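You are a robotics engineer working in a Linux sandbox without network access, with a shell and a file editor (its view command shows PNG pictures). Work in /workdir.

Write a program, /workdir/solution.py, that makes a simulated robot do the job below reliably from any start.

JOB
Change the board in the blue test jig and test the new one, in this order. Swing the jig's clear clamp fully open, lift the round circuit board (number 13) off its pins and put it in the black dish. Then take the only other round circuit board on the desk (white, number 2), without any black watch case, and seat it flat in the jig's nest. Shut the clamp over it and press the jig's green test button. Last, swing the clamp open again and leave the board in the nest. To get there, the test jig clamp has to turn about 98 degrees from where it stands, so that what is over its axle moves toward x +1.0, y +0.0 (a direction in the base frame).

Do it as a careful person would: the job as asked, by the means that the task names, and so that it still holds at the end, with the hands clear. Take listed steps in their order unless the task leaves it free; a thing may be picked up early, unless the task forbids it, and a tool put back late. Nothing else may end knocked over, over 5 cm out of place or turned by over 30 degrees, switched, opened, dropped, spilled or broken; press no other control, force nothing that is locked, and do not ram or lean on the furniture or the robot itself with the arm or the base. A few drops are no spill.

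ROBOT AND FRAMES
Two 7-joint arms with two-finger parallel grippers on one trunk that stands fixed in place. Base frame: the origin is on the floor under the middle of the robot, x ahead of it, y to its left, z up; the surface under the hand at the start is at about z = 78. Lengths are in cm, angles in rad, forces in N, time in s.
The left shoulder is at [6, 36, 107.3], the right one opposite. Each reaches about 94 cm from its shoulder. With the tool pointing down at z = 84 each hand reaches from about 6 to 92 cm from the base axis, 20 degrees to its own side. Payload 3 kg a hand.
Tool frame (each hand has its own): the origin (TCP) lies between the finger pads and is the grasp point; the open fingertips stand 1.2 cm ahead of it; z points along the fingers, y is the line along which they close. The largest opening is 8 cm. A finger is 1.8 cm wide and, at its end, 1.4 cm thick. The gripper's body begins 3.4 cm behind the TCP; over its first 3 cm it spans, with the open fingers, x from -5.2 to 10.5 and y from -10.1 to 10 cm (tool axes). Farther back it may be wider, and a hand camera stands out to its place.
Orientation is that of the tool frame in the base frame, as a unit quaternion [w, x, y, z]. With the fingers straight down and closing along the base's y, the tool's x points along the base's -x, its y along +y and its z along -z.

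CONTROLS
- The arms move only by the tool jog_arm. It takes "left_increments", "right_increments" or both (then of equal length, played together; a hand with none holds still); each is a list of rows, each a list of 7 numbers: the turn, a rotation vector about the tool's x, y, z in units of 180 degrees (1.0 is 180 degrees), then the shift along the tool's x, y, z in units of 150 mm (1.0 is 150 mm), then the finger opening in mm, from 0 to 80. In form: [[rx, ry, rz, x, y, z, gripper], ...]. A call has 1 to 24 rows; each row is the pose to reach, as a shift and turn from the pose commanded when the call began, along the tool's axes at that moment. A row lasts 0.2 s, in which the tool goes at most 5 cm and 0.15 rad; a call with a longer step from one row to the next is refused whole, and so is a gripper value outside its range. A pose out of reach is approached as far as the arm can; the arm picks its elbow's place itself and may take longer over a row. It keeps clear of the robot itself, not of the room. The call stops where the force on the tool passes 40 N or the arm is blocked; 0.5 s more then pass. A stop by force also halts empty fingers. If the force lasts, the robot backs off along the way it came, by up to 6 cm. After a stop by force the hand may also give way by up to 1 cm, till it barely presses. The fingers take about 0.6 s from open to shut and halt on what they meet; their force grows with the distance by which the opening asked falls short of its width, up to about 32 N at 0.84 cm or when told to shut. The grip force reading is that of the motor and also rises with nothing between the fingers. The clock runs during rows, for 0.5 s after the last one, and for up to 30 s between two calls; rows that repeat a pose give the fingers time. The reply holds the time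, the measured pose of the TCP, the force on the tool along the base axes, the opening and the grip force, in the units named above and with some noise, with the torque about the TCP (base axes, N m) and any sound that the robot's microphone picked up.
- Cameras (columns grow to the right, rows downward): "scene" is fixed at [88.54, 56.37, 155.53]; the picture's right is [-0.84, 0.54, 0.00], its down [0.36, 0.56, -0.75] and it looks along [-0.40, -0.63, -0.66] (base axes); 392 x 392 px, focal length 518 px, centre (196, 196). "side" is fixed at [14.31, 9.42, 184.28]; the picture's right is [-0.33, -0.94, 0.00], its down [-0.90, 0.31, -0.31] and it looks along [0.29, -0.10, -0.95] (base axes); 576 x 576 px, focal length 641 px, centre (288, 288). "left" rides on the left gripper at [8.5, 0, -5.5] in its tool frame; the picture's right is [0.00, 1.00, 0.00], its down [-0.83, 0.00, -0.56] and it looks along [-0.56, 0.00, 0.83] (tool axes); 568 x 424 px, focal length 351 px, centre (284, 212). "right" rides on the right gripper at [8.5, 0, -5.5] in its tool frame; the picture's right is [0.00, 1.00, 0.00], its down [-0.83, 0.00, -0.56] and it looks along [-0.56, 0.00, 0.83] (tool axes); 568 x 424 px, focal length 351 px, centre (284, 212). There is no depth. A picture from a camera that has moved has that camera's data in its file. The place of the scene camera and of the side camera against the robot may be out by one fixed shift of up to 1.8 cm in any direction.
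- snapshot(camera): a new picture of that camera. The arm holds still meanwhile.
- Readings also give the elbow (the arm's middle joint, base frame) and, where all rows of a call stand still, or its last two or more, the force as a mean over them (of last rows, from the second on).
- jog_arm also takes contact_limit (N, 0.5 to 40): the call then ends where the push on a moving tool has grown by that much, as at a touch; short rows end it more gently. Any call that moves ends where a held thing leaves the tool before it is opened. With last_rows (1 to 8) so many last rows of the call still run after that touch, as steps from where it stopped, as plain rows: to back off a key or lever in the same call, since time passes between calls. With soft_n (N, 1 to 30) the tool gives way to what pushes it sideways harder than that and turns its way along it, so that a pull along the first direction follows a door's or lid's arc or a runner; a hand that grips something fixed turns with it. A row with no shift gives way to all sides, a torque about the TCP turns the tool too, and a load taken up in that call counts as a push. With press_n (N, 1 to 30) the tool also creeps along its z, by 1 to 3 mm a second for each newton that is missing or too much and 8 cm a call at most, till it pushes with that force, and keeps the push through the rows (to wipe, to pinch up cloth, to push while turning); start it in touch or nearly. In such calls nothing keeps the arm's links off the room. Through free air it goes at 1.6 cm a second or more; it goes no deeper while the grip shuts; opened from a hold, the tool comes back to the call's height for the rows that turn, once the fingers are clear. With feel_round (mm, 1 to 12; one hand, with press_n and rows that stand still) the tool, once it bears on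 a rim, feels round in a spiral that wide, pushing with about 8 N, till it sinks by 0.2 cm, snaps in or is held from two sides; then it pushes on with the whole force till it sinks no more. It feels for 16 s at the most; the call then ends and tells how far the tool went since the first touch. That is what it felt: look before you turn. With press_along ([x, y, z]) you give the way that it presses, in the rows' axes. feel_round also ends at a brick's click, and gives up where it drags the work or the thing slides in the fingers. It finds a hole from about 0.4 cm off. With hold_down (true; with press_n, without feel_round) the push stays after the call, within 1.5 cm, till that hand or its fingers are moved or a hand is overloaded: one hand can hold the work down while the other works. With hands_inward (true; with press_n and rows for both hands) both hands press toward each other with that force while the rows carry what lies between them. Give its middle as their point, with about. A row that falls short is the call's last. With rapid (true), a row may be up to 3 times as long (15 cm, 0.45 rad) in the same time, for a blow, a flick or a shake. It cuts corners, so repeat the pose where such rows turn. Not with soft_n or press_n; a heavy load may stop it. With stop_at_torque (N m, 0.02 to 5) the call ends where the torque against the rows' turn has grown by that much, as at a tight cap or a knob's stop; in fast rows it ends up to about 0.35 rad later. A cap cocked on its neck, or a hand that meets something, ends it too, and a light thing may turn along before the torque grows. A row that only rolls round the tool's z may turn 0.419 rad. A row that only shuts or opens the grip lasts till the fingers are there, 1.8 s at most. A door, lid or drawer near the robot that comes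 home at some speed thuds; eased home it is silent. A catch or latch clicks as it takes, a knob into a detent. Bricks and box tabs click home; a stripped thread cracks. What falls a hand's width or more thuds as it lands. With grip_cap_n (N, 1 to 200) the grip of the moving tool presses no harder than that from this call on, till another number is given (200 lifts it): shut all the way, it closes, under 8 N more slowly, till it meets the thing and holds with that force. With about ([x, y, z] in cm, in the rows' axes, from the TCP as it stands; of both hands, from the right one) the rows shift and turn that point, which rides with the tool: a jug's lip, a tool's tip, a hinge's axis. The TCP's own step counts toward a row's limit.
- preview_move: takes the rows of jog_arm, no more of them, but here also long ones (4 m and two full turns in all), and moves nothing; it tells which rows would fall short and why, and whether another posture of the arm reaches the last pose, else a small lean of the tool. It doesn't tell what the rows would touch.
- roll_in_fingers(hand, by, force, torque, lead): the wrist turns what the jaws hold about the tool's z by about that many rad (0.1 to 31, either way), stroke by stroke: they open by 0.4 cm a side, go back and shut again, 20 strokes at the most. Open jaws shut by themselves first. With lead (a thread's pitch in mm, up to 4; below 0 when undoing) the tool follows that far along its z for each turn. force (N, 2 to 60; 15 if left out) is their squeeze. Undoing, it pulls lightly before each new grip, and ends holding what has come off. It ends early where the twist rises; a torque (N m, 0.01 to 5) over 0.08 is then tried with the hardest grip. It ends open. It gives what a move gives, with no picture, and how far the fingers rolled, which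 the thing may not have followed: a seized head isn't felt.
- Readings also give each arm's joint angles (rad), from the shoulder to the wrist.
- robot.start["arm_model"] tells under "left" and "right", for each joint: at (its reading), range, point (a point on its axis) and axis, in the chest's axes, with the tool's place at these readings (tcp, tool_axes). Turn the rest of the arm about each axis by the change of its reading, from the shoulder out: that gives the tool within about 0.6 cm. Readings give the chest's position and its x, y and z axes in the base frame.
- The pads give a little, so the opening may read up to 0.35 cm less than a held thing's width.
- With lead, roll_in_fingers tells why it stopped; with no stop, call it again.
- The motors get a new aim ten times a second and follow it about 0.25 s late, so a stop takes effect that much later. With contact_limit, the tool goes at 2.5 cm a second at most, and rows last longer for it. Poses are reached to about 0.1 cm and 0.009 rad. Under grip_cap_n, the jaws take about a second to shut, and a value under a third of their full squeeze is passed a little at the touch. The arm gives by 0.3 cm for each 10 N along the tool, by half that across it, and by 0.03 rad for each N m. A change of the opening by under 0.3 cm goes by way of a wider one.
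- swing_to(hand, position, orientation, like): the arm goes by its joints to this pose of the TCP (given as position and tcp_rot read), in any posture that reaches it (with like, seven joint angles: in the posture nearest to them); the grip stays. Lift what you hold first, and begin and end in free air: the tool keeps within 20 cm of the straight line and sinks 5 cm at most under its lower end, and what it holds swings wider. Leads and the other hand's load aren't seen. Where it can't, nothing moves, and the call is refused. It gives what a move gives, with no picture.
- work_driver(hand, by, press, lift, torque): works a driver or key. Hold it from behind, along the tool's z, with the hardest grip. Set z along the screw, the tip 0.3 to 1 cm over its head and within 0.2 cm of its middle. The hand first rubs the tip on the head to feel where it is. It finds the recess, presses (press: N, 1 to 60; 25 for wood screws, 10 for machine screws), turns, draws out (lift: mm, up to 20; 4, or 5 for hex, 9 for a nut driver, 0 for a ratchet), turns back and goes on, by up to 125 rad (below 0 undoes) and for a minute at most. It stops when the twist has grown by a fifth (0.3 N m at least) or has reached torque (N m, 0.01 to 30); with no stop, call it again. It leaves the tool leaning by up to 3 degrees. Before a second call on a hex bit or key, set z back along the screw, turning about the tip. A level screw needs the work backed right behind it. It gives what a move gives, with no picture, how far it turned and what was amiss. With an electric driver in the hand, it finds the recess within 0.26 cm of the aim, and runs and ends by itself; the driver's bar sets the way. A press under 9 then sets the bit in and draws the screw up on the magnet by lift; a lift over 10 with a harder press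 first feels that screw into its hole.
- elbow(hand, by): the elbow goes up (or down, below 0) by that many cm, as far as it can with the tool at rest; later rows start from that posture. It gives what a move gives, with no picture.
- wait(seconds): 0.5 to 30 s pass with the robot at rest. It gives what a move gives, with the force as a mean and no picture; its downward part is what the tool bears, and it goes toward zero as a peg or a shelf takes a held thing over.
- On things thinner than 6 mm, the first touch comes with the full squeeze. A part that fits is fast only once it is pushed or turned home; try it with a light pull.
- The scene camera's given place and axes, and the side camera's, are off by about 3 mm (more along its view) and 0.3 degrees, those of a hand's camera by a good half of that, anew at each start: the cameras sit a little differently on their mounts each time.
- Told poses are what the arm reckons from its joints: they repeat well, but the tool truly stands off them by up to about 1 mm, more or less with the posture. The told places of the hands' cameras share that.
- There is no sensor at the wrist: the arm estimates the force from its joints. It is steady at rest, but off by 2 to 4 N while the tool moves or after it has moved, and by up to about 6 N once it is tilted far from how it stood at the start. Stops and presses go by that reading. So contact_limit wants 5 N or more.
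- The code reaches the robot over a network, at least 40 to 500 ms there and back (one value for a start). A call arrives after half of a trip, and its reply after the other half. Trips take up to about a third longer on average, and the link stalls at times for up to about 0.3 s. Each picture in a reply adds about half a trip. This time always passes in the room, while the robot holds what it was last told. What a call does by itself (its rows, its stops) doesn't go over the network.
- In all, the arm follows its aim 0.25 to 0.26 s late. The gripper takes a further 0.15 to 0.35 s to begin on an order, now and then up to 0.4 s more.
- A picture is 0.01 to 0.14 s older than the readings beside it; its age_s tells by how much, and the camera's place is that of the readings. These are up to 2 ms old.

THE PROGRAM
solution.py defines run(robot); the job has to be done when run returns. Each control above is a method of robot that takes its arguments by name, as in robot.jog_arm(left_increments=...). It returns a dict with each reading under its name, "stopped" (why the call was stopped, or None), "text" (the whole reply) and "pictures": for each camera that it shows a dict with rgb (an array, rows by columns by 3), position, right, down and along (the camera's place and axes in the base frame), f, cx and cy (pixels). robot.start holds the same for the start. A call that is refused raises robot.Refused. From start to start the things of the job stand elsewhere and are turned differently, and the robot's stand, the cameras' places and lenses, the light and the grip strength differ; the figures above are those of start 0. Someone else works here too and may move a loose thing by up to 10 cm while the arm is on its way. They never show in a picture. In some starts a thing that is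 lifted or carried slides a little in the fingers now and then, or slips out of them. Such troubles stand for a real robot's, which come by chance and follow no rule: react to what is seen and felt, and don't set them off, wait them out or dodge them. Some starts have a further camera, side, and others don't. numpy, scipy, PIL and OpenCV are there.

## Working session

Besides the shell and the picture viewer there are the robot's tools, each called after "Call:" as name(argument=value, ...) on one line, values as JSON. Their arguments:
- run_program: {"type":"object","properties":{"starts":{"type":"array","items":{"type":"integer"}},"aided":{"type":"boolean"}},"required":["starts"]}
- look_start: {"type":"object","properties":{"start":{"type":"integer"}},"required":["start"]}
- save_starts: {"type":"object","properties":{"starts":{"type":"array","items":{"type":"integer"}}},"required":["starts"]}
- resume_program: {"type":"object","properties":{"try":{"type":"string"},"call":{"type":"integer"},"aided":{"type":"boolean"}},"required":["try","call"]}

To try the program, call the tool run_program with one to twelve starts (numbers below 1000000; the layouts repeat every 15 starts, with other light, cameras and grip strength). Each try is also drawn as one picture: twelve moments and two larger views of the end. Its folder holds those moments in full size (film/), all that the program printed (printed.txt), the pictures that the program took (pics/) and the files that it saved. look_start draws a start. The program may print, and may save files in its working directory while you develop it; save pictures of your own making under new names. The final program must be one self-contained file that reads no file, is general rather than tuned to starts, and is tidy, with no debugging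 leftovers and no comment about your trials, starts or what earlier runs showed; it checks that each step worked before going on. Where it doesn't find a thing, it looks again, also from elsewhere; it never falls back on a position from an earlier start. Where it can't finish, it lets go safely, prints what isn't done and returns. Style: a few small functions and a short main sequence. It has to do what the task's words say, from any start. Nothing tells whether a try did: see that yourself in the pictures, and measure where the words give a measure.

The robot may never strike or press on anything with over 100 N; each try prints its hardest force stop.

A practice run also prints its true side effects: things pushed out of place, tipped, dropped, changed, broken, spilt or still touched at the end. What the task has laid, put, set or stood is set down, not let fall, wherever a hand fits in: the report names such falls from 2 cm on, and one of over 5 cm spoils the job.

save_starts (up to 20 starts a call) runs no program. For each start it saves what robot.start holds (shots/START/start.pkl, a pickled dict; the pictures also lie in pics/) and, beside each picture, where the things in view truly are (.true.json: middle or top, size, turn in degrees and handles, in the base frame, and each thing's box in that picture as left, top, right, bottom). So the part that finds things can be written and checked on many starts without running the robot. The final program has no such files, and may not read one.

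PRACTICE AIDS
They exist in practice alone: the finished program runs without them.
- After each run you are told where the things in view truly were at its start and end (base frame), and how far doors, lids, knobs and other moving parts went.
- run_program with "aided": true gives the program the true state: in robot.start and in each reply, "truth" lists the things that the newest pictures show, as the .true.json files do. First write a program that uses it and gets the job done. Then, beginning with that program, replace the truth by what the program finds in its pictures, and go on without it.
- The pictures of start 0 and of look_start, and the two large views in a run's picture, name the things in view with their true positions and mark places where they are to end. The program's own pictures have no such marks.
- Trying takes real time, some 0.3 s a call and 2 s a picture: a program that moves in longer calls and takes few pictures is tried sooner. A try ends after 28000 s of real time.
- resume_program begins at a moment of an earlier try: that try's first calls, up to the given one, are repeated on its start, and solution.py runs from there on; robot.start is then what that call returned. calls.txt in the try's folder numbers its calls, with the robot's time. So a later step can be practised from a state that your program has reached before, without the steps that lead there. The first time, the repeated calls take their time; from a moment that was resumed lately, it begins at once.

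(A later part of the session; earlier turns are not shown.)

```bash
cd /workdir && cat b.sh && wc -l src/*.py && cat src/a_base.py src/b_vision.py
```

```text
#!/bin/bash
cd /workdir; if [ "$1" = final ]; then cat src/[a-y]_*.py > solution.py; else cat src/[a-z]_*.py > solution.py; fi; python3 -m py_compile solution.py && wc -l solution.py
  130 src/a_base.py
   32 src/b_vision.py
  235 src/c_things.py
  166 src/d_hand.py
   84 src/e_find.py
  157 src/f_job.py
   32 src/z_dev.py
  836 total
"""Changes the circuit board in the test jig and tests the new one.

Lengths are in cm and angles in degrees, in the robot's base frame unless a comment names another.
"""
import cv2
import numpy as np
from scipy.spatial.transform import Rotation

UP = np.array([0.0, 0.0, 1.0])
DOWN = np.diag([-1.0, 1.0, -1.0])
DESK_Z = 78.0
DESK_X, DESK_Y = (15.0, 100.0), (-65.0, 65.0)


def turn(axis, degrees):
    return Rotation.from_euler(axis, degrees, degrees=True).as_matrix()


def heading(degrees):
    return turn('z', degrees)[:, 0]


def wrap(degrees, period=360.0):
    return (degrees + period / 2) % period - period / 2


def apart(a, b):
    """The level distance between two points or poses."""
    return np.linalg.norm(a[:2] - b[:2])


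def circle(count, start=0.0, end=360.0):
    """Level unit vectors spread evenly over an arc."""
    angles = np.radians(start + (np.arange(count) + 0.5) * (end - start) / count)
    return np.stack([np.cos(angles), np.sin(angles), np.zeros(count)], axis=1)


def axes_of(poses):
    return Rotation.from_euler('ZYX', poses[..., 3:], degrees=True).as_matrix()


def place(poses, points):
    """Points of a thing in the base frame, for one pose or many. A pose is x, y, z, yaw, pitch, roll."""
    placed = np.atleast_2d(points) @ np.swapaxes(axes_of(poses), -1, -2) + poses[..., None, :3]
    return placed[..., 0, :] if np.ndim(points) == 1 else placed


def line(a, b, count):
    return np.linspace(a, b, 2 * count + 1)[1::2]


def desk_grid(z, step):
    x, y = np.meshgrid(np.arange(*DESK_X, step), np.arange(*DESK_Y, step))
    return np.stack([x, y, np.full_like(x, z)], axis=-1)


def peaks(scores):
    return scores >= cv2.dilate(scores, np.ones((5, 5)))


def support(contrast):
    """How well an outline is borne out along its whole length; a few strong edges count for little."""
    return np.sqrt(np.clip(contrast, 0, None)).mean(axis=-1)


def maximise(score, guess, spread, rounds=14, trials=160):
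    """Cross-entropy search; score gives one number for each row of parameters.

    spread is the reach of each of the first parameters, or rows that tell the directions to search in."""
    rng = np.random.default_rng(0)
    ways = np.diag(spread) if np.ndim(spread) == 1 else np.array(spread)
    ways = np.pad(ways, ((0, 0), (0, len(guess) - ways.shape[1])))
    best, reach = np.array(guess, float), np.ones(len(ways))
    for _ in range(rounds):
        steps = reach * rng.uniform(-1, 1, (trials, len(ways)))
        steps[0] = 0
        scores = score(best + steps @ ways)
        order = np.argsort(-scores)
        best = best + steps[order[0]] @ ways
        reach = np.clip(2 * steps[order[:8]].std(axis=0), 0.45 * reach, 0.9 * reach)
    return best, scores[order[0]]


class View:
    """A picture and its camera."""

    def __init__(self, picture, origin=None):
        self.rgb = cv2.GaussianBlur(np.asarray(picture['rgb'], np.float32), (0, 0), 0.6)
        self.grey = self.rgb.mean(axis=2)
        self.value = self.rgb.max(axis=2)
        red, green, blue = np.moveaxis(np.log(self.rgb + 15), 2, 0)
        white = blue >= np.quantile(blue, 0.93)
        self.light, self.yellow, self.green = (channel - np.median(channel[white]) for channel in (
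            (red + green + blue) / 3, (red + green) / 2 - blue, green - red))
        self.axes = np.array([picture[name] for name in ('right', 'down', 'along')], float)
        self.axes /= np.linalg.norm(self.axes, axis=1, keepdims=True)
        self.origin = np.array(picture['position'] if origin is None else origin, float)
        self.focal = picture['f']
        self.middle = np.array([picture['cx'], picture['cy']]) - 0.5

    def pixels(self, points):
        local = (points - self.origin) @ self.axes.T
        return self.focal * local[..., :2] / np.maximum(local[..., 2:], 1e-3) + self.middle

    def sees(self, points, margin=0):
        uv = self.pixels(points)
        return np.all((uv >= margin) & (uv <= np.array(self.grey.shape[::-1]) - 1 - margin), axis=-1)

    def at_pixels(self, uv, image=None):
        image = self.grey if image is None else image
        flat = uv.reshape(-1, uv.shape[-2], 2).astype(np.float32)
        values = cv2.remap(image, flat, None, cv2.INTER_LINEAR, borderMode=cv2.BORDER_REPLICATE)
        return values.reshape(uv.shape[:-1] + image.shape[2:])

    def at(self, points, image=None):
        return self.at_pixels(self.pixels(points), image)

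    def edge(self, inner, outer, image=None, reach=1.0):
        """Contrast across edges: how much brighter it is a pixel toward inner than a pixel toward outer."""
        a, b = self.pixels(inner), self.pixels(outer)
        step = reach * (a - b) / (np.linalg.norm(a - b, axis=-1, keepdims=True) + 1e-9)
        return self.at_pixels((a + b) / 2 + step, image) - self.at_pixels((a + b) / 2 - step, image)

    def blobs(self, image, z, radius, count):
        """The places on level z where a spot of about this radius stands out most in the image."""
        points = desk_grid(z, radius / 2.5)
        level = self.at(points, image)
        spots = cv2.GaussianBlur(level, (0, 0), 1.3) - cv2.GaussianBlur(level, (0, 0), 3.2)
        found = peaks(spots) & self.sees(points, 3)
        return points[found][np.argsort(-spots[found])[:count]]


# ---------------------------------------------------------------- hand cameras

CAMERA_PLACE = np.array([8.5, 0.0, -5.5])
CAMERA_AXES = np.array([[0.0, 1.0, 0.0], [-0.8269, 0.0, -0.5623], [-0.5623, 0.0, 0.8269]])


def camera_place(picture, opening):
    """Where a hand camera really sits in the tool's frame, from the edges of the open fingers' dark pads."""
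    view = View(picture)
    share = np.linspace(0, 1, 16)[:, None]
    points, normals = [], []
    for side in (-1, 1):
        y = opening / 2
        for a, b, outward in (((0.88, y + 0.92, 0.9), (0.88, y + 0.932, -0.4), (0, 0.01, 0)),
                              ((0.65, y + 0.73, -0.639), (-0.65, y + 0.73, -0.639), (0, 0, -0.01))):
            points.append((np.array(a) * (1 - share) + np.array(b) * share) * [1, side, 1])
            normals.append(np.tile(np.array(outward) * [1, side, 1], (len(share), 1)))
    points = (np.vstack(points) - CAMERA_PLACE) @ CAMERA_AXES.T
    normals = np.vstack(normals) @ CAMERA_AXES.T

    def score(shifts):
        local = points - shifts[:, None]
        contrast = view.edge(view.origin + (local + normals) @ view.axes, view.origin + (local - normals) @ view.axes,
                             reach=reach)
        return np.sqrt(np.clip(contrast, 0, None)).mean(axis=1)

    reach = 2.5
    shift, _ = maximise(score, np.zeros(3), [0.4, 0.4, 0.6], rounds=5, trials=3000)
    reach = 1.0
    return CAMERA_PLACE + maximise(score, shift, [0.08, 0.08, 0.2])[0] @ CAMERA_AXES
```

```bash
cd /workdir && cat src/c_things.py
```

```text
# ---------------------------------------------------------------- the jig
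# Its pose is the middle of the top of the nest's ring, with x toward the clamp's hinge.

JIG_HEIGHT = 4.4
RING_RADIUS, BUTTON_RADIUS = 2.38, 0.78
FLASH, TEST, ERASE = np.array([[-8.3, 1.4, -0.03], [-8.3, -3.0, -0.03], [-8.3, -7.4, -0.03]])
DISPLAY = np.array([-5.4, -3.0, -0.5])
PANEL = np.array([[x, y, -0.5] for x, y in [(-8.3, -0.8), (-8.3, -5.2), (-11.5, 1.5), (-11.5, -7.5), (-5.4, -8.6),
                                            (-5.4, 2.6), (-2.5, -5), (-2.5, -8), (2.5, -6)]])
HINGE, KNOB, KNOB_RADIUS = np.array([3.6, 0.0, 1.2]), np.array([-6.0, 0.0, 1.7]), 0.8
SHUT, OPEN = 0.0, 100.0
JIG_BOXES = [([-15.7, -11.0, -5.0], [5.3, 5.0, 0.0]), ([3.2, -3.8, 0.0], [7.5, 3.8, 8.6])]


def spin(points, step):
    """Poses at each of the points, in every yaw."""
    return np.array([[*point, yaw, 0, 0] for point in points for yaw in np.arange(-180, 180, step)]).reshape(-1, 6)


def ranked(fits, least):
    """The distinct poses that score more than least, the best first."""
    poses = [pose for pose, score in sorted(fits, key=lambda fit: -fit[1]) if score > least]
    return [pose for i, pose in enumerate(poses) if all(apart(pose, other) > 3 for other in poses[:i])]


def jig_likeness(view, poses):
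    """How clearly the three coloured buttons and the lit display stand out from an evenly dark panel."""
    def stands_out(image, points, usual):
        panel = np.quantile(view.at(place(poses, PANEL), image), 0.85, axis=-1)
        return np.clip(view.at(place(poses, points), image).mean(axis=-1) - panel, 0, None) / usual

    spot = 0.5 * circle(6)
    parts = [stands_out(view.green, TEST + spot, 0.5), stands_out(view.yellow, FLASH + spot, 0.8),
             stands_out(view.light, ERASE + spot, 1.0),
             stands_out(view.green, DISPLAY + line([0, -3.5, 0], [0, 3.5, 0], 14), 0.3)]
    return np.min(parts, axis=0) + 0.2 * np.mean(parts, axis=0)


def jig_candidates(view):
    poses = spin(view.blobs(view.green, DESK_Z + JIG_HEIGHT, 0.8, 25), 3)
    if not len(poses):
        return []
    poses[:, :3] = place(poses, -TEST)
    pose, score = maximise(lambda rows: jig_likeness(view, rows), poses[np.argmax(jig_likeness(view, poses))],
                           [0.5, 0.5, 0, 4], 6)
    return ranked([(pose, score)], 0.6)


def fit_jig(views, guess):
    """The pose that puts the rims of the ring and the buttons on edges, or None if they are not there."""
    normals = np.vstack([circle(60)] + [circle(20)] * 3)
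    rims = np.vstack([RING_RADIUS * circle(60)] + [button + BUTTON_RADIUS * circle(20) for button in (FLASH, TEST, ERASE)])

    def contrast(view, poses, reach):
        edges = view.edge(place(poses, rims - normals / 100), place(poses, rims + normals / 100), view.value, reach)
        return edges * view.sees(place(poses, rims), 2)

    pose = guess
    for reach, spread, rounds, trials in ((3, [0.6, 0.6, 0.5, 4], 6, 600), (1, [0.15, 0.15, 0.3, 1], 14, 160)):
        pose, _ = maximise(lambda rows: sum(support(contrast(view, rows, reach)) for view in views),
                           pose, spread, rounds, trials)
    return pose if np.mean(contrast(views[0], pose, 1.5)[:60] > 8) > 0.7 else None


def clamp_angle(view, jig):
    """The clamp's angle, from the bright edges of its clear plate and the outline of its dark knob."""
    def likeness(angle):
        def ridge(a, b):
            points = place(jig, HINGE + line(a, b, 20) @ turn('y', angle).T)
            aside = np.cross(points - view.origin, points[-1] - points[0])
            aside *= 0.33 / np.linalg.norm(aside, axis=1, keepdims=True)
            left, middle, right = (view.at(points + side * aside, view.light) for side in (-1, 0, 1))
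            return support(middle - np.maximum(left, right))

        knob = place(jig, HINGE + turn('y', angle) @ KNOB)
        outline = KNOB_RADIUS * circle(24)[:, :2] @ np.linalg.svd([knob - view.origin])[2][1:]
        inside, outside = (view.at(knob + size * outline, view.light) for size in (0.8, 1.2))
        sides = np.mean([ridge([-2.5, y, 0], [-6.7, y, 0]) for y in (-2.8, 2.8)])
        return ridge([-6.9, -2.6, 0], [-6.9, 2.6, 0]) + sides + support(outside - inside)

    return max(np.arange(-4, 108, 0.5), key=likeness)


def read_display(view, jig):
    """What the display says, or None."""
    down, across = np.meshgrid(np.linspace(0.85, -0.85, 32), np.linspace(4.0, -4.0, 160), indexing='ij')
    text = view.at(place(jig, DISPLAY + np.stack([down, across, 0 * down], axis=-1).reshape(-1, 3))).reshape(down.shape)

    def cropped(image):
        x, y, width, height = cv2.boundingRect(np.uint8(image >= image.min() / 2 + image.max() / 2))
        return cv2.GaussianBlur(cv2.resize(np.float32(image[y:y + height, x:x + width]), (96, 16)), (0, 0), 1.2).ravel()

    def likeness(words):
        drawn = cv2.putText(np.zeros((90, 700), np.uint8), words, (10, 70), cv2.FONT_HERSHEY_SIMPLEX, 2, 255, 9)
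        return np.corrcoef(cropped(text), cropped(drawn))[0, 1]

    words = max(('READY', 'LID OPEN', 'NO BOARD', 'TEST 2', 'PASS', 'FAIL'), key=likeness)
    return words if likeness(words) > 0.35 else None


# ---------------------------------------------------------------- the boards
# A board's pose is the middle of the top of its disc, with x along the battery toward its taped end.

BOARD_RADIUS = 1.75
BOARD_LEVELS = DESK_Z + 0.8, DESK_Z + JIG_HEIGHT
BATTERY_LENGTH, BATTERY_WIDTH, BATTERY_HEIGHT, TAPE_LENGTH = 2.82, 1.44, 0.43, 0.6


def trace(strokes, count):
    """Points spread along strokes on top of the battery, and the normals to the left of them."""
    corners = [np.column_stack([stroke, np.full(len(stroke), BATTERY_HEIGHT)]) for stroke in strokes]
    runs = [line(a, b, count) for stroke in corners for a, b in zip(stroke, stroke[1:])]
    normals = np.vstack([np.cross(UP, np.gradient(run, axis=0)) for run in runs])
    return np.vstack(runs), normals / np.linalg.norm(normals, axis=1, keepdims=True)


class Board:
    """A white disc under a battery that has amber tape round one end, a dark seam along each side and a number on it."""

    def __init__(self, name, battery, number):
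        self.name, self.battery = name, np.array([*battery, 0.0])
        front, half = BATTERY_LENGTH / 2, BATTERY_WIDTH / 2
        back = front - TAPE_LENGTH
        self.tape = trace([np.add(battery, [[back, -half], [back, half], [front, half], [front, -half], [back, -half]])], 7)
        self.seams = trace([np.add(battery, [[-1.25, side], [0.5, side]]) for side in (-half, half)], 12)
        self.number = trace(number, 3)

    def likeness(self, view, poses):
        """How much a place looks like a white disc with a strip of amber at one end of it; 1 or more is a match."""
        tape = place(poses, self.battery + line([1.1, -0.6, BATTERY_HEIGHT], [1.1, 0.6, BATTERY_HEIGHT], 5))
        disc = place(poses, np.vstack([1.4 * circle(12, 50, 310), 0.6 * circle(6, 70, 290)]))
        yellow, amber = view.at(disc, view.yellow), view.at(tape, view.yellow)
        taped = np.quantile(amber, 0.3, axis=-1) - np.quantile(yellow, 0.85, axis=-1)
        hue = view.at(tape, view.green).mean(axis=-1) / np.maximum(amber.mean(axis=-1), 0.1)
        tint = np.quantile(np.hypot(yellow, view.at(disc, view.green)), 0.75, axis=-1)
        light = np.quantile(view.at(disc, view.light), 0.2, axis=-1)
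        rim, beyond = (np.log(view.at(place(poses, radius * circle(24)), view.rgb) + 15) for radius in (1.45, 2.15))
        outline = np.quantile(np.abs(rim - beyond).max(axis=-1), 0.25, axis=-1)
        parts = np.array([taped / 0.25, (0.35 - np.abs(hue + 0.32)) / 0.17, (0.35 - tint) / 0.17, (light + 1.5) / 0.6])
        return parts.min(axis=0).clip(None, 1) + 0.1 * (parts.clip(None, 3) - 1).sum(axis=0) + np.minimum(outline, 0.4)

    def contrast(self, view, poses, reach):
        """Contrast along the tape's outline, the seams, the number and the disc's rim."""
        def darkness(points, normals):
            left, middle, right = (view.at(place(poses, points + side * reach * normals), view.light) for side in (-0.12, 0, 0.12))
            return np.minimum(left, right) - middle

        first = np.atleast_2d(poses)[0]
        points, normals = self.tape
        shows_wall = (normals @ ((view.origin - first[:3]) @ axes_of(first)) > 0) & (normals[:, 0] > -0.5)
        points = points - 0.28 * np.outer(shows_wall, UP)
        tape = view.edge(place(poses, points - normals / 100), place(poses, points + normals / 100), view.yellow, reach)
        inner, outer = (place(poses, (BOARD_RADIUS + side) * circle(60)) for side in (-0.01, 0.01))
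        rim = np.maximum(view.edge(inner, outer, view.light, reach), 0) - view.edge(inner, outer, view.yellow, reach)
        return tape, darkness(*self.seams), darkness(*self.number), rim

    def match(self, views, poses, reach=1.3):
        return np.mean([sum(map(support, self.contrast(view, poses, reach))) for view in views], axis=0)

    def fit(self, views, guess, ways):
        """The pose, searched for in the given ways, that best puts outlines and marks where the pictures have them."""
        pose, _ = maximise(lambda rows: self.match(views, rows, 1.7), guess, ways, 5, 300)
        return maximise(lambda rows: self.match(views, rows, 1.0), pose, 0.3 * np.array(ways), 11, 120)[0]

    def is_at(self, view, pose):
        """Tells whether a close picture shows this board's tape and number at the pose."""
        tape, _, number, _ = map(support, self.contrast(view, pose, 1.3))
        return tape > 0.3 and number > 0.26

    def candidates(self, view, near=np.zeros(2), within=np.inf):
        """Places within a distance of near that look like the board, the likeliest first."""
        rough = []
        for level in BOARD_LEVELS:
            tapes = view.blobs(view.yellow, level + BATTERY_HEIGHT, 0.55, 2000)
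            poses = spin(tapes[np.linalg.norm(tapes[:, :2] - near[:2], axis=1) < within][:300], 15)
            if len(poses):
                poses[:, :3] = place(poses, -self.battery - [1.1, 0, BATTERY_HEIGHT])
                scores = self.likeness(view, poses).reshape(-1, 24)
                best = poses.reshape(-1, 24, 6)[np.arange(len(scores)), scores.argmax(axis=1)]
                rough += [maximise(lambda rows: self.likeness(view, rows), pose, [0.3, 0.3, 0, 15], 4, 60)
                          for pose in best[np.argsort(-scores.max(axis=1))[:16]]]
        fits = [self.fit([view], pose, lying(view, pose, 0.7)) for pose, score in rough if score > 0.7]
        return ranked([(pose, self.match([view], pose)) for pose in fits], 1.2)


def lying(view, pose, depth):
    """The ways in which a level board may differ from a guess: across the desk, along the line of sight, in yaw."""
    ray = (pose[:3] - view.origin) / np.linalg.norm(pose[:3] - view.origin)
    return [[0.3, 0, 0, 0], [0, 0.3, 0, 0], [*depth * ray, 0], [*0.4 * heading(pose[3] - 90), 20]]


OLD = Board('old board', (0.01, -0.3), [
    [(-0.48, -0.14), (-0.01, -0.16)],
    [(-0.46, -0.32), (-0.44, -0.45), (-0.34, -0.58), (-0.25, -0.55), (-0.22, -0.45), (-0.15, -0.52), (-0.04, -0.57),
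     (0.02, -0.5), (-0.04, -0.38)]])
NEW = Board('new board', (0.1, 0.105), [
    [(-0.3, -0.07), (-0.33, 0.26), (-0.19, 0.21), (-0.09, 0.01), (0.04, -0.08), (0.17, -0.06), (0.22, 0.07), (0.14, 0.19)],
    [(-0.45, 0.58), (-0.15, 0.58), (0.17, 0.58)]])


# ---------------------------------------------------------------- the dish
# Its pose is the middle of its rim.

DISH_RADIUS, DISH_HEIGHT, DISH_DEPTH = 4.4, 2.4, 2.0


def dish_likeness(view, poses):
    """How clearly a black disc of the dish's size stands out, all round, from what lies about it."""
    def sample(points):
        return np.log(view.at(place(poses, points), view.value) + 15)

    inside = np.quantile(sample(np.vstack([radius * circle(20) for radius in (2.9, 3.8)])), 0.7, axis=-1)
    contrast = sample(5.2 * circle(36)) - np.maximum(sample(3.8 * circle(36)), inside[..., None])
    return support(np.minimum(contrast, 0.5)) / 0.7


def dish_candidates(view):
    points = desk_grid(DESK_Z + DISH_HEIGHT, 0.8)
    scores = dish_likeness(view, spin(points.reshape(-1, 3), 360)).reshape(points.shape[:2]) * view.sees(points, 15)
    return ranked(zip(spin(points[peaks(scores)], 360), scores[peaks(scores)]), 0.75)


def fit_dish(view, near):
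    """The pose of the dish, if the picture shows its rim all round within a hand's breadth of near."""
    def contrast(poses, reach):
        inner, outer = (place(poses, (DISH_RADIUS + side) * circle(72)) for side in (-0.01, 0.01))
        return view.edge(outer, inner, np.log(view.value + 15), reach)

    for guess in dish_candidates(view):
        pose, _ = maximise(lambda rows: support(contrast(rows, 3)), guess, [0.8, 0.8], 8)
        if apart(pose, near) < 14 and np.quantile(contrast(pose, 4), 0.25) > 0.2:
            return pose
    return None
```

```bash
cd /workdir && cat src/d_hand.py src/e_find.py
```

```text
# ---------------------------------------------------------------- the hands

TRAVEL_Z = DESK_Z + 17.0


class Unfinished(Exception):
    """The job cannot go on."""


def leaning(yaw, lean):
    """Tool axes with the fingers down and the wrist leaning back from the heading yaw, toward the camera."""
    return turn('z', yaw) @ turn('y', -lean) @ DOWN


class Hand:
    def __init__(self, robot, name):
        self.robot, self.name = robot, name
        self.read(robot.start)
        self.gap = min(self.opening, 8.0)
        self.camera = camera_place(robot.start['pictures'][name], self.opening)
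        self.load = None

    def read(self, reply):
        w, x, y, z = reply[self.name + '_tcp_rot']
        self.position = np.array(reply[self.name + '_position'], float)
        self.axes = Rotation.from_quat([x, y, z, w]).as_matrix()
        self.opening = reply[self.name + '_finger_gap']

    def follow(self, poses, **options):
        """Goes through the poses, one row each; tells whether nothing stopped the hand."""
        for first in range(0, len(poses), 24):
            rows = [[*Rotation.from_matrix(self.axes.T @ axes).as_rotvec() / np.pi,
                     *(position - self.position) @ self.axes / 15, 10 * self.gap]
                    for position, axes in poses[first:first + 24]]
            reply = self.robot.jog_arm(**{self.name + '_increments': np.array(rows).tolist()}, **options)
            self.read(reply)
            if reply['stopped']:
                return False
        return True

    def move(self, position, axes=None, step=3.5, rest=2, **options):
        """Goes in a straight line, gently with a load, and rests there; tells whether the hand got there."""
        swing = Rotation.from_matrix(np.eye(3) if axes is None else self.axes.T @ axes).as_rotvec()
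        step = min(step, 1.5) if self.load else step
        count = int(max(np.linalg.norm(position - self.position) / step, np.linalg.norm(swing) / 0.12)) + 1
        poses = [(self.position + share * (position - self.position), self.axes @ Rotation.from_rotvec(share * swing).as_matrix())
                 for share in np.minimum(np.arange(1, count + rest + 1) / count, 1)]
        return self.follow(poses, **options) and np.linalg.norm(position - self.position) < 0.7

    def rise(self, height):
        return self.move(self.position + height * UP, step=1.0)

    def descend(self, position, axes):
        """Comes down on a pose in short stages, each making up for what the last missed; stops at a touch."""
        return all(self.move(position + height * UP, axes, step=0.6, contact_limit=8) for height in (1.5, 1.0, 0.5, 0.0))

    def travel(self, position, axes, height=TRAVEL_Z):
        """Goes up, across at this height at least, and down."""
        way = [(position, axes)]
        if apart(position, self.position) > 8 or np.trace(self.axes.T @ axes) < 2.5:
            if position[2] < height - 0.5:
                way.insert(0, (np.append(position[:2], height), axes))
            if self.position[2] < height - 0.5:
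                way.insert(0, (np.append(self.position[:2], height), None))
        return all(self.move(*pose) for pose in way)

    def grip(self, gap, **options):
        """Sets the fingers and waits till they stand still."""
        self.gap = gap
        for _ in range(4):
            before = self.opening
            self.move(self.position, rest=4, **options)
            if abs(self.opening - gap) < 0.08 or abs(self.opening - before) < 0.03:
                break

    def pinch(self, width, force):
        """Shuts the fingers; tells whether something of this width is between them."""
        self.grip(0, grip_cap_n=force)
        return abs(self.opening - width) < 0.25

    def let_go(self):
        """Opens the fingers just enough, and lifts them clear."""
        self.grip(min(self.opening + 0.45, 8.0))
        self.load = None
        self.rise(4.0)

    def view(self):
        return View(self.robot.snapshot(camera=self.name)['pictures'][self.name], self.position + self.axes @ self.camera)

    def look(self, target, distance, yaw=0.0, elevation=None):
        """A picture of the target, taken along the heading yaw: steeply near the trunk, less so far from it."""
        axes = leaning(yaw, 56 - (elevation or np.interp(np.hypot(*target[:2]), [30, 80], [80, 60])))
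        self.gap = self.gap if self.load else 8.0
        self.travel(target[:3] - axes @ (CAMERA_PLACE + distance * CAMERA_AXES[2]), axes)
        return self.view()

    def park(self):
        aside = np.array([48.0, 36.0 if self.name == 'left' else -36.0, DESK_Z + 28])
        if not self.load and np.linalg.norm(self.position - aside) > 2:
            self.travel(aside, DOWN)


# ---------------------------------------------------------------- holding a board

LEAN = 18.0
STEEP, LOW = 12.0, 3.5
BOARD_GRIP_N = 15
FINGER_EDGE = np.array([0.9, 0.0, 1.2])
HAND_OUTLINE = np.array([[x, y, 1.2] for x in (-0.9, 0.9) for y in (-3, 3)] + [[x, y, -3.4] for x in (7, 10.5) for y in (-2, 2)]
                        + [[x, y, -3.4] for x in (-2.5, 2.5) for y in range(-10, 11, 2)])


class Grip:
    """A way to hold a board by its battery with the fingers' lowest edges, clear of its other parts."""

    def __init__(self, side, edge, width, handicap):
        self.side, self.edge, self.width, self.handicap = side, np.array([*edge, 0.14]), width, handicap

    def tool_pose(self, board, pose, height=0.0):
        axes = axes_of(pose) @ leaning(self.side, LEAN)
        return place(pose, board.battery + self.edge) - axes @ FINGER_EDGE + height * UP, axes

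    def cost(self, board, pose, jig):
        """How far the hand must turn, and much more for each part of it that would meet the jig or its open clamp."""
        position, axes = self.tool_pose(board, pose)
        outline = (position + HAND_OUTLINE @ axes.T - jig[:3]) @ axes_of(jig)
        clashes = sum(np.all((outline > low) & (outline < high), axis=1).sum() for low, high in JIG_BOXES)
        return abs(wrap(pose[3] + self.side - jig[3])) + self.handicap + 100 * clashes


GRIPS = [Grip(180, (-0.32, 0), BATTERY_WIDTH, 0), Grip(0, (-1.1, 0), BATTERY_WIDTH, 40),
         Grip(-90, (0, 0.62), BATTERY_LENGTH, 40), Grip(90, (0, -0.62), BATTERY_LENGTH, 40)]


class Load:
    """A board in a hand."""

    def __init__(self, hand, board, grip, pose):
        self.hand, self.board, self.grip = hand, board, grip
        self.taken_from = pose
        self.keep(pose)

    def keep(self, pose):
        self.offset, self.axes = (pose[:3] - self.hand.position) @ self.hand.axes, self.hand.axes.T @ axes_of(pose)

    def pose(self):
        angles = Rotation.from_matrix(self.hand.axes @ self.axes).as_euler('ZYX', degrees=True)
        return np.append(self.hand.position + self.hand.axes @ self.offset, angles)

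    def refit(self, view):
        """Follows what the board has shifted in the fingers, as far as the hand's picture can tell."""
        pose, across = self.pose(), self.hand.axes[:, 1]
        fitted = self.board.fit([view], pose, [[*0.15 * across, 0], [0, 0, 0.25, 0], [0, 0, 0, 3]])
        LOG('refit', (fitted - pose)[:3] @ axes_of(pose), fitted[3] - pose[3], np.array([*map(support, self.board.contrast(view, fitted, 1.3))]))
        if self.board.is_at(view, fitted):
            self.keep(fitted)

    def level_at(self, target, yaw):
        """The tool's pose that holds the board level at the target, with the hand on the heading yaw."""
        axes = turn('z', yaw - self.grip.side) @ self.axes.T
        return target - axes @ self.offset, axes

    def carry(self, target, yaw):
        return self.hand.travel(*self.level_at(target, yaw), DESK_Z + JIG_HEIGHT + 5)


# ---------------------------------------------------------------- finding things

SURVEY = [np.array([x, y, DESK_Z + 2]) for x in (72.0, 42.0) for y in (-30.0, 0.0, 30.0)]


class Bench:
    """Both hands, and where the things were last seen."""

    def __init__(self, robot):
        self.robot = robot
        self.hands = [Hand(robot, 'left'), Hand(robot, 'right')]
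        self.cameras = [name for name in ('side', 'scene') if name in robot.start['pictures']]
        self.seen = {}

    def hand_for(self, point):
        """The hand that carries something, else the one on the point's side; the other one makes way."""
        hand, other = sorted(self.hands, key=lambda hand: (not hand.load, (hand.name == 'left') != (point[1] > 0)))
        other.park()
        return hand

    def leads(self, name, candidates):
        """Places to look at: where the thing was last, then what the fixed cameras and a survey of the desk suggest."""
        if name in self.seen:
            yield self.seen[name]
        for yaw in (0, 25):
            for hand in self.hands:
                hand.park()
            views = [View(self.robot.snapshot(camera=camera)['pictures'][camera]) for camera in self.cameras]
            found = [candidates(view) for view in views]
            yield from (poses[rank] for rank in range(2) for poses in found if rank < len(poses))
            for spot in SURVEY:
                yield from candidates(self.hand_for(spot).look(spot, 30, yaw if spot[1] <= 0 else -yaw))[:1]

    def find(self, name, candidates, examine):
        """The thing's pose, the hand that looks at it and that hand's picture."""
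        for lead in self.leads(name, candidates):
            hand = self.hand_for(lead)
            pose, view = examine(hand, lead)
            LOG('find', name, lead, pose)
            if pose is not None:
                self.seen[name] = pose
                return pose, hand, view
        raise Unfinished(f'the {name} is nowhere to be seen')

    def jig(self):
        def examine(hand, lead):
            for _ in range(3):
                view = hand.look(place(lead, [-0.5, -1.5, 0]), 22, lead[3], 61)
                found = jig_candidates(view)
                if not found:
                    break
                if apart(found[0], lead) < 1.5 and abs(wrap(found[0][3] - lead[3])) < 6:
                    return fit_jig([view], found[0]), view
                lead = found[0]
            return None, None

        return self.find('jig', jig_candidates, examine)

    def dish(self):
        def examine(hand, lead):
            view = hand.look(lead, 26)
            return fit_dish(view, lead), view

        return self.find('dish', dish_candidates, examine)

    def grips(self, board, pose):
        return sorted(GRIPS, key=lambda grip: grip.cost(board, pose, self.seen['jig']))

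    def board(self, board):
        def examine(hand, lead):
            first = hand.look(lead, 23)
            for guess in board.candidates(first, lead, 14)[:2]:
                hand.travel(*self.grips(board, guess)[0].tool_pose(board, guess, STEEP))
                view = hand.view()
                pose = board.fit([first, view], guess, lying(first, guess, 1.5))
                pose = board.fit([view], pose, lying(view, pose, 0.3))
                LOG('  guess', guess, pose, np.array([*map(support, board.contrast(view, pose, 1.3))]))
                if board.is_at(view, pose):
                    return pose, view
            return None, None

        return self.find(board.name, board.candidates, examine)
```

```bash
cd /workdir && cat src/f_job.py src/z_dev.py; cat vt.py tools.py
```

```text
# ---------------------------------------------------------------- the job

TRIES = 8


def attempts(what):
    yield from range(TRIES)
    raise Unfinished(f'{TRIES} tries to {what} failed')


def swing_clamp(bench, goal):
    """Swings the clamp by its knob till it is seen to stand at the goal, SHUT or OPEN."""
    def on_knob(angle):
        axes = leaning(jig[3], 15 - 0.25 * angle)
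        return place(jig, HINGE + turn('y', angle) @ KNOB) - 0.35 * axes[:, 2], axes

    for _ in attempts('swing the clamp'):
        jig, hand, view = bench.jig()
        angle = clamp_angle(view, jig)
        LOG('clamp', angle, read_display(view, jig))
        angle = SHUT if angle < 3 else OPEN if angle > 94 else angle
        if angle == goal:
            return
        position, axes = on_knob(angle)
        hand.gap = 3.5
        if hand.travel(position + 4 * UP, axes) and hand.descend(position, axes):
            if hand.pinch(2 * KNOB_RADIUS, 4):
                end = goal + 1.5 * np.sign(goal - angle)
                hand.follow([on_knob(step) for step in [*np.linspace(angle, end, 23)[1:], end, end]])
            hand.grip(3.0)
        hand.rise(5.0)


def pick_board(bench, board, pose, hand, steep):
    """Takes a board by its battery, in another way if something stops the hand; hand.load tells whether that worked."""
    for grip in bench.grips(board, pose)[:2]:
        hand.gap = grip.width + 0.9
        if hand.travel(*grip.tool_pose(board, pose, LOW)):
            low = hand.view()
            pose = board.fit([steep, low], pose, lying(steep, pose, 0.7))
            pose = board.fit([steep, low], pose, np.diag([0.15, 0.15, 0.15, 2, 8, 8]))
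            LOG('pick', grip.side, pose, pose[4:], np.array([*map(support, board.contrast(low, pose, 1.3))]))
            if not board.is_at(low, pose):
                return
            position, axes = grip.tool_pose(board, pose)
            hand.descend(position, axes)
            if np.linalg.norm(hand.position - position) < 0.2:
                if hand.pinch(grip.width, BOARD_GRIP_N):
                    LOG('grip', hand.opening, hand.position - position)
                    hand.load = Load(hand, board, grip, pose)
                    hand.rise(LOW)
                    return
                hand.grip(grip.width + 0.9)
        hand.rise(LOW)


def lay_in_dish(bench, hand):
    """Lowers the held board into the dish as far as the fingers fit."""
    load, expected = hand.load, bench.seen['dish']
    if not load.carry(expected[:3] + 5.5 * UP, 0):
        return
    dish = fit_dish(hand.view(), expected)
    LOG('dish', dish)
    if dish is None:
        bench.dish()
    elif apart(dish, expected) > 1.5:
        bench.seen['dish'] = dish
    elif hand.move(*load.level_at(dish[:3] + UP, 0)):
        hand.move(*load.level_at(dish[:3] - 0.85 * UP, 0), step=0.2, contact_limit=6)
        hand.let_go()


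def lay_in_nest(bench, hand):
    """Measures the ring and the held board with the same camera, and lowers the one into the other."""
    load, jig, views = hand.load, bench.seen['jig'], []
    for height in (STEEP, LOW):
        if not load.carry(jig[:3] + height * UP, jig[3]):
            return
        views.append(hand.view())
        jig = fit_jig(views, jig)
        if jig is None:
            bench.jig()
            return
    load.refit(views[-1])
    hand.descend(*load.level_at(jig[:3] + 0.05 * UP, jig[3]))
    LOG('nest', jig, load.pose() - jig)
    if load.pose()[2] < jig[2] + 0.7:
        hand.let_go()


def transfer(bench, board, found, lay):
    """Picks the board up where it was found and lays it down; notes where it left the fingers."""
    pick_board(bench, board, *found)
    hand = found[1]
    load = hand.load
    for _ in attempts(f'lay the {board.name} down'):
        if hand.load and not hand.pinch(load.grip.width, BOARD_GRIP_N):
            hand.load = None
        if not hand.load:
            return
        lay(bench, hand)
        bench.seen[board.name] = load.pose()


def move_old_board(bench):
    bench.dish()
    bench.seen[OLD.name] = bench.seen['jig']
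    for _ in attempts('put the old board in the dish'):
        found = bench.board(OLD)
        if apart(found[0], bench.seen['dish']) < DISH_RADIUS - 1:
            return
        transfer(bench, OLD, found, lay_in_dish)


def is_seated(bench):
    jig, _, view = bench.jig()
    poses = [NEW.fit([view], np.append(jig[:3], pose[3:]), [0.3, 0.3, 0, 5]) for pose in NEW.candidates(view, jig, 3)[:1]]
    LOG('check', read_display(view, jig), [p - jig for p in poses])
    return read_display(view, jig) == 'LID OPEN'


def seat_new_board(bench):
    for _ in attempts('seat the new board'):
        transfer(bench, NEW, bench.board(NEW), lay_in_nest)
        if apart(bench.seen[NEW.name], bench.seen['jig']) < 3 and is_seated(bench):
            return


def press_test(bench):
    for attempt in attempts('press the test button'):
        jig, hand, view = bench.jig()
        LOG('test', read_display(view, jig))
        if read_display(view, jig) in ('TEST 2', 'PASS', 'FAIL'):
            bench.robot.wait(seconds=5)
            return
        position, axes = place(jig, TEST) + FINGER_EDGE[2] * UP, leaning(jig[3], 0)
        hand.gap = 0
        if hand.travel(position + 4 * UP, axes) and hand.descend(position + 0.4 * UP, axes):
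            hand.move(position - min(0.22 + 0.08 * attempt, 0.5) * UP, step=0.25, rest=1, contact_limit=15)
        hand.rise(3.0)


def run(robot):
    bench = Bench(robot)
    try:
        swing_clamp(bench, OPEN)
        move_old_board(bench)
        seat_new_board(bench)
        swing_clamp(bench, SHUT)
        press_test(bench)
        swing_clamp(bench, OPEN)
    except (Unfinished, robot.Refused) as trouble:
        print('Not done:', trouble)
    for hand in bench.hands:
        hand.park()


import pickle, time
REC=[]; TRUTH=[None]
np.set_printoptions(precision=2,suppress=True,linewidth=200)
def T(name,key='centre'):
    return [(t.get(key,t.get('top')),t.get('yaw'),t.get('tilt',t.get('now'))) for t in (TRUTH[0] or []) if t['name']==name]
def LOG(*a):
    f=lambda x: ('%.2f'%x if isinstance(x,(float,np.floating)) else np.array2string(x[:4],precision=2,suppress_small=True).replace('  ',' ') if isinstance(x,np.ndarray) else '['+' '.join(map(f,x))+']' if isinstance(x,list) else str(x))
    LOGS.append('#%d t=%.0f '%(len(REC),CLOCK[0])+' '.join(map(f,a)))
LOGS=[]; CLOCK=[0]
class Spy:
    def __init__(s,robot): s.r=robot; s.start=robot.start; s.Refused=robot.Refused; s.last=robot.start
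    def jog_arm(s,**k):
        r=s.r.jog_arm(**k); s.last=r; CLOCK[0]=r['clock']; TRUTH[0]=r.get('truth')
        if r['stopped']: LOG('  STOP',r['stopped'][:90])
        for l in r['text'].split('\n'):
            if l.startswith('heard') or 'short' in l[:200]: LOG('  ',l[:120])
        return r
    def snapshot(s,camera):
        import sys
        r=s.r.snapshot(camera=camera); TRUTH[0]=r.get('truth')
        f=sys._getframe(1); tag=[]
        while f and len(tag)<5: tag.append(f.f_code.co_name); f=f.f_back
        REC.append(dict(pic=r['pictures'][camera],cam=camera,truth=r.get('truth'),tag='<'.join(t for t in tag if t not in('view','look','run','<module>')),
            last={k:v for k,v in s.last.items() if k not in('pictures','text','truth','arm_model')}))
        return r
    def __getattr__(s,n): return getattr(s.r,n)
_run=run
def run(robot):
    try: _run(Spy(robot))
    finally: open('log.txt','w').write('\n'.join(LOGS)+'\n'); pickle.dump(dict(rec=REC,start={k:v for k,v in robot.start.items()}),open('rec.pkl','wb'))
from tools import *
import glob
for f in sorted(glob.glob('src/[a-c]_*.py')): exec(open(f).read())
def show(view,pts=(),centre=None,half=60,scale=6,g=0.6):
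    im=gamma(np.clip(view.rgb,0,255),g)
    c=np.round(view.pixels(np.array(centre,float))).astype(int)
    M=np.array([[scale,0,(half-c[0])*scale],[0,scale,(half-c[1])*scale]],float)
    im=cv2.warpAffine(im,M,(2*half*scale,)*2,flags=cv2.INTER_CUBIC)
    for k,P in enumerate(pts):
        col=[(0,255,0),(255,0,255),(0,255,255),(255,255,0),(255,0,0)][k%5]
        for q in view.pixels(np.array(P,float).reshape(-1,3)):
            q=M@[q[0],q[1],1]; cv2.circle(im,(int(q[0]*8),int(q[1]*8)),10,col,-1,cv2.LINE_AA,3)
    return im
def topview(view,centre,half=3,s=0.012,yaw=0,g=0.6):
    n=int(2*half/s); u,v=np.meshgrid((np.arange(n)-n/2)*s,(np.arange(n)-n/2)*s)
    X=np.array(centre,float)+u[...,None]*heading(yaw)-v[...,None]*heading(yaw+90)
    uv=view.pixels(X).astype(np.float32)
    return gamma(np.clip(cv2.remap(view.rgb,uv,None,cv2.INTER_CUBIC),0,255),g)
def load(run):
    d=pickle.load(open(f'runs/{run}/rec.pkl','rb')); st=d['start']
    sh={c:camera_place(st['pictures'][c],st[c+'_finger_gap']) for c in ('left','right')}
    for r in d['rec']:
        c=r['cam']; o=None
        if c in sh:
            w,x,y,z=r['last'][c+'_tcp_rot']; r['A']=Rotation.from_quat([x,y,z,w]).as_matrix(); r['P']=np.array(r['last'][c+'_position']); o=r['P']+r['A']@sh[c]
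        r['v']=View(r['pic'],o)
    return d['rec']
def tr(r,name): return [t for t in r['truth'] if t['name']==name]
np.set_printoptions(precision=2,suppress=True,linewidth=200)
BOARDS={'old board':OLD,'new board':NEW}
def rgb(r,g=0.7): return gamma(np.clip(r['v'].rgb,0,255),g)
import json,pickle,numpy as np,cv2
def truth(s):
    return json.load(open(f'shots/{s}/pics/000_scene.true.json'))['things']
def alltruth(s):
    import glob
    out={}
    for f in glob.glob(f'shots/{s}/pics/*.true.json'):
        for t in json.load(open(f))['things']:
            c=t.get('centre',t.get('top'))
            out[(t['name'],tuple(c))]=t
    return list(out.values())
def start(s): return pickle.load(open(f'shots/{s}/start.pkl','rb'))
def loadpic(path):
    p=json.load(open(path.replace('.png','.json')))
    for k in ('position','right','down','along'): p[k]=np.array(p[k])
    p['rgb']=cv2.imread(path)[...,::-1].copy()
    return p
def montage(paths,out,cols=2,scale=1.0,crop=None):
    ims=[]
    for p in paths:
        im=cv2.imread(p) if isinstance(p,str) else p[...,::-1].copy()
        if crop: im=im[crop[1]:crop[3],crop[0]:crop[2]]
        im=cv2.resize(im,None,fx=scale,fy=scale,interpolation=cv2.INTER_CUBIC if scale>1 else cv2.INTER_AREA)
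        if isinstance(p,str): cv2.putText(im,'/'.join(p.split('/')[-3::2]),(3,12),0,0.4,(0,255,255),1)
        ims.append(im)
    h=max(i.shape[0] for i in ims); w=max(i.shape[1] for i in ims)
    ims=[np.pad(i,((0,h-i.shape[0]),(0,w-i.shape[1]),(0,0))) for i in ims]
    while len(ims)%cols: ims.append(np.zeros_like(ims[0]))
    cv2.imwrite(out,np.vstack([np.hstack(ims[i:i+cols]) for i in range(0,len(ims),cols)]))
def proj(p,X):
    d=np.asarray(X,float)-p['position']; z=d@p['along']
    return np.stack([p['cx']+p['f']*(d@p['right'])/z, p['cy']+p['f']*(d@p['down'])/z],-1)
def ortho(p,o,a,b,n=600,s=0.04):
    u,v=np.meshgrid((np.arange(n)-n/2)*s,(np.arange(n)-n/2)*s)
    X=np.array(o,float)+u[...,None]*np.array(a,float)+v[...,None]*np.array(b,float)
    uv=(proj(p,X)-0.5).astype(np.float32)
    return cv2.remap(p['rgb'],uv[...,0],uv[...,1],cv2.INTER_CUBIC)
def grid(im,s,step=1.0,col=(0,255,255)):
    im=im.copy(); n=im.shape[0]; o=im.copy()
    k=int(n/2*s/step)
    for i in range(-k,k+1):
        c=int(round(n/2+i*step/s)); cc=(255,0,0) if i==0 else col
        cv2.line(o,(c,0),(c,n),cc,1); cv2.line(o,(0,c),(n,c),cc,1)
    return cv2.addWeighted(im,0.75,o,0.25,0)
def gamma(im,g=0.6): return (255*(im/255.)**g).astype(np.uint8)
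def rec(run): return pickle.load(open(f'runs/{run}/rec.pkl','rb'))
```

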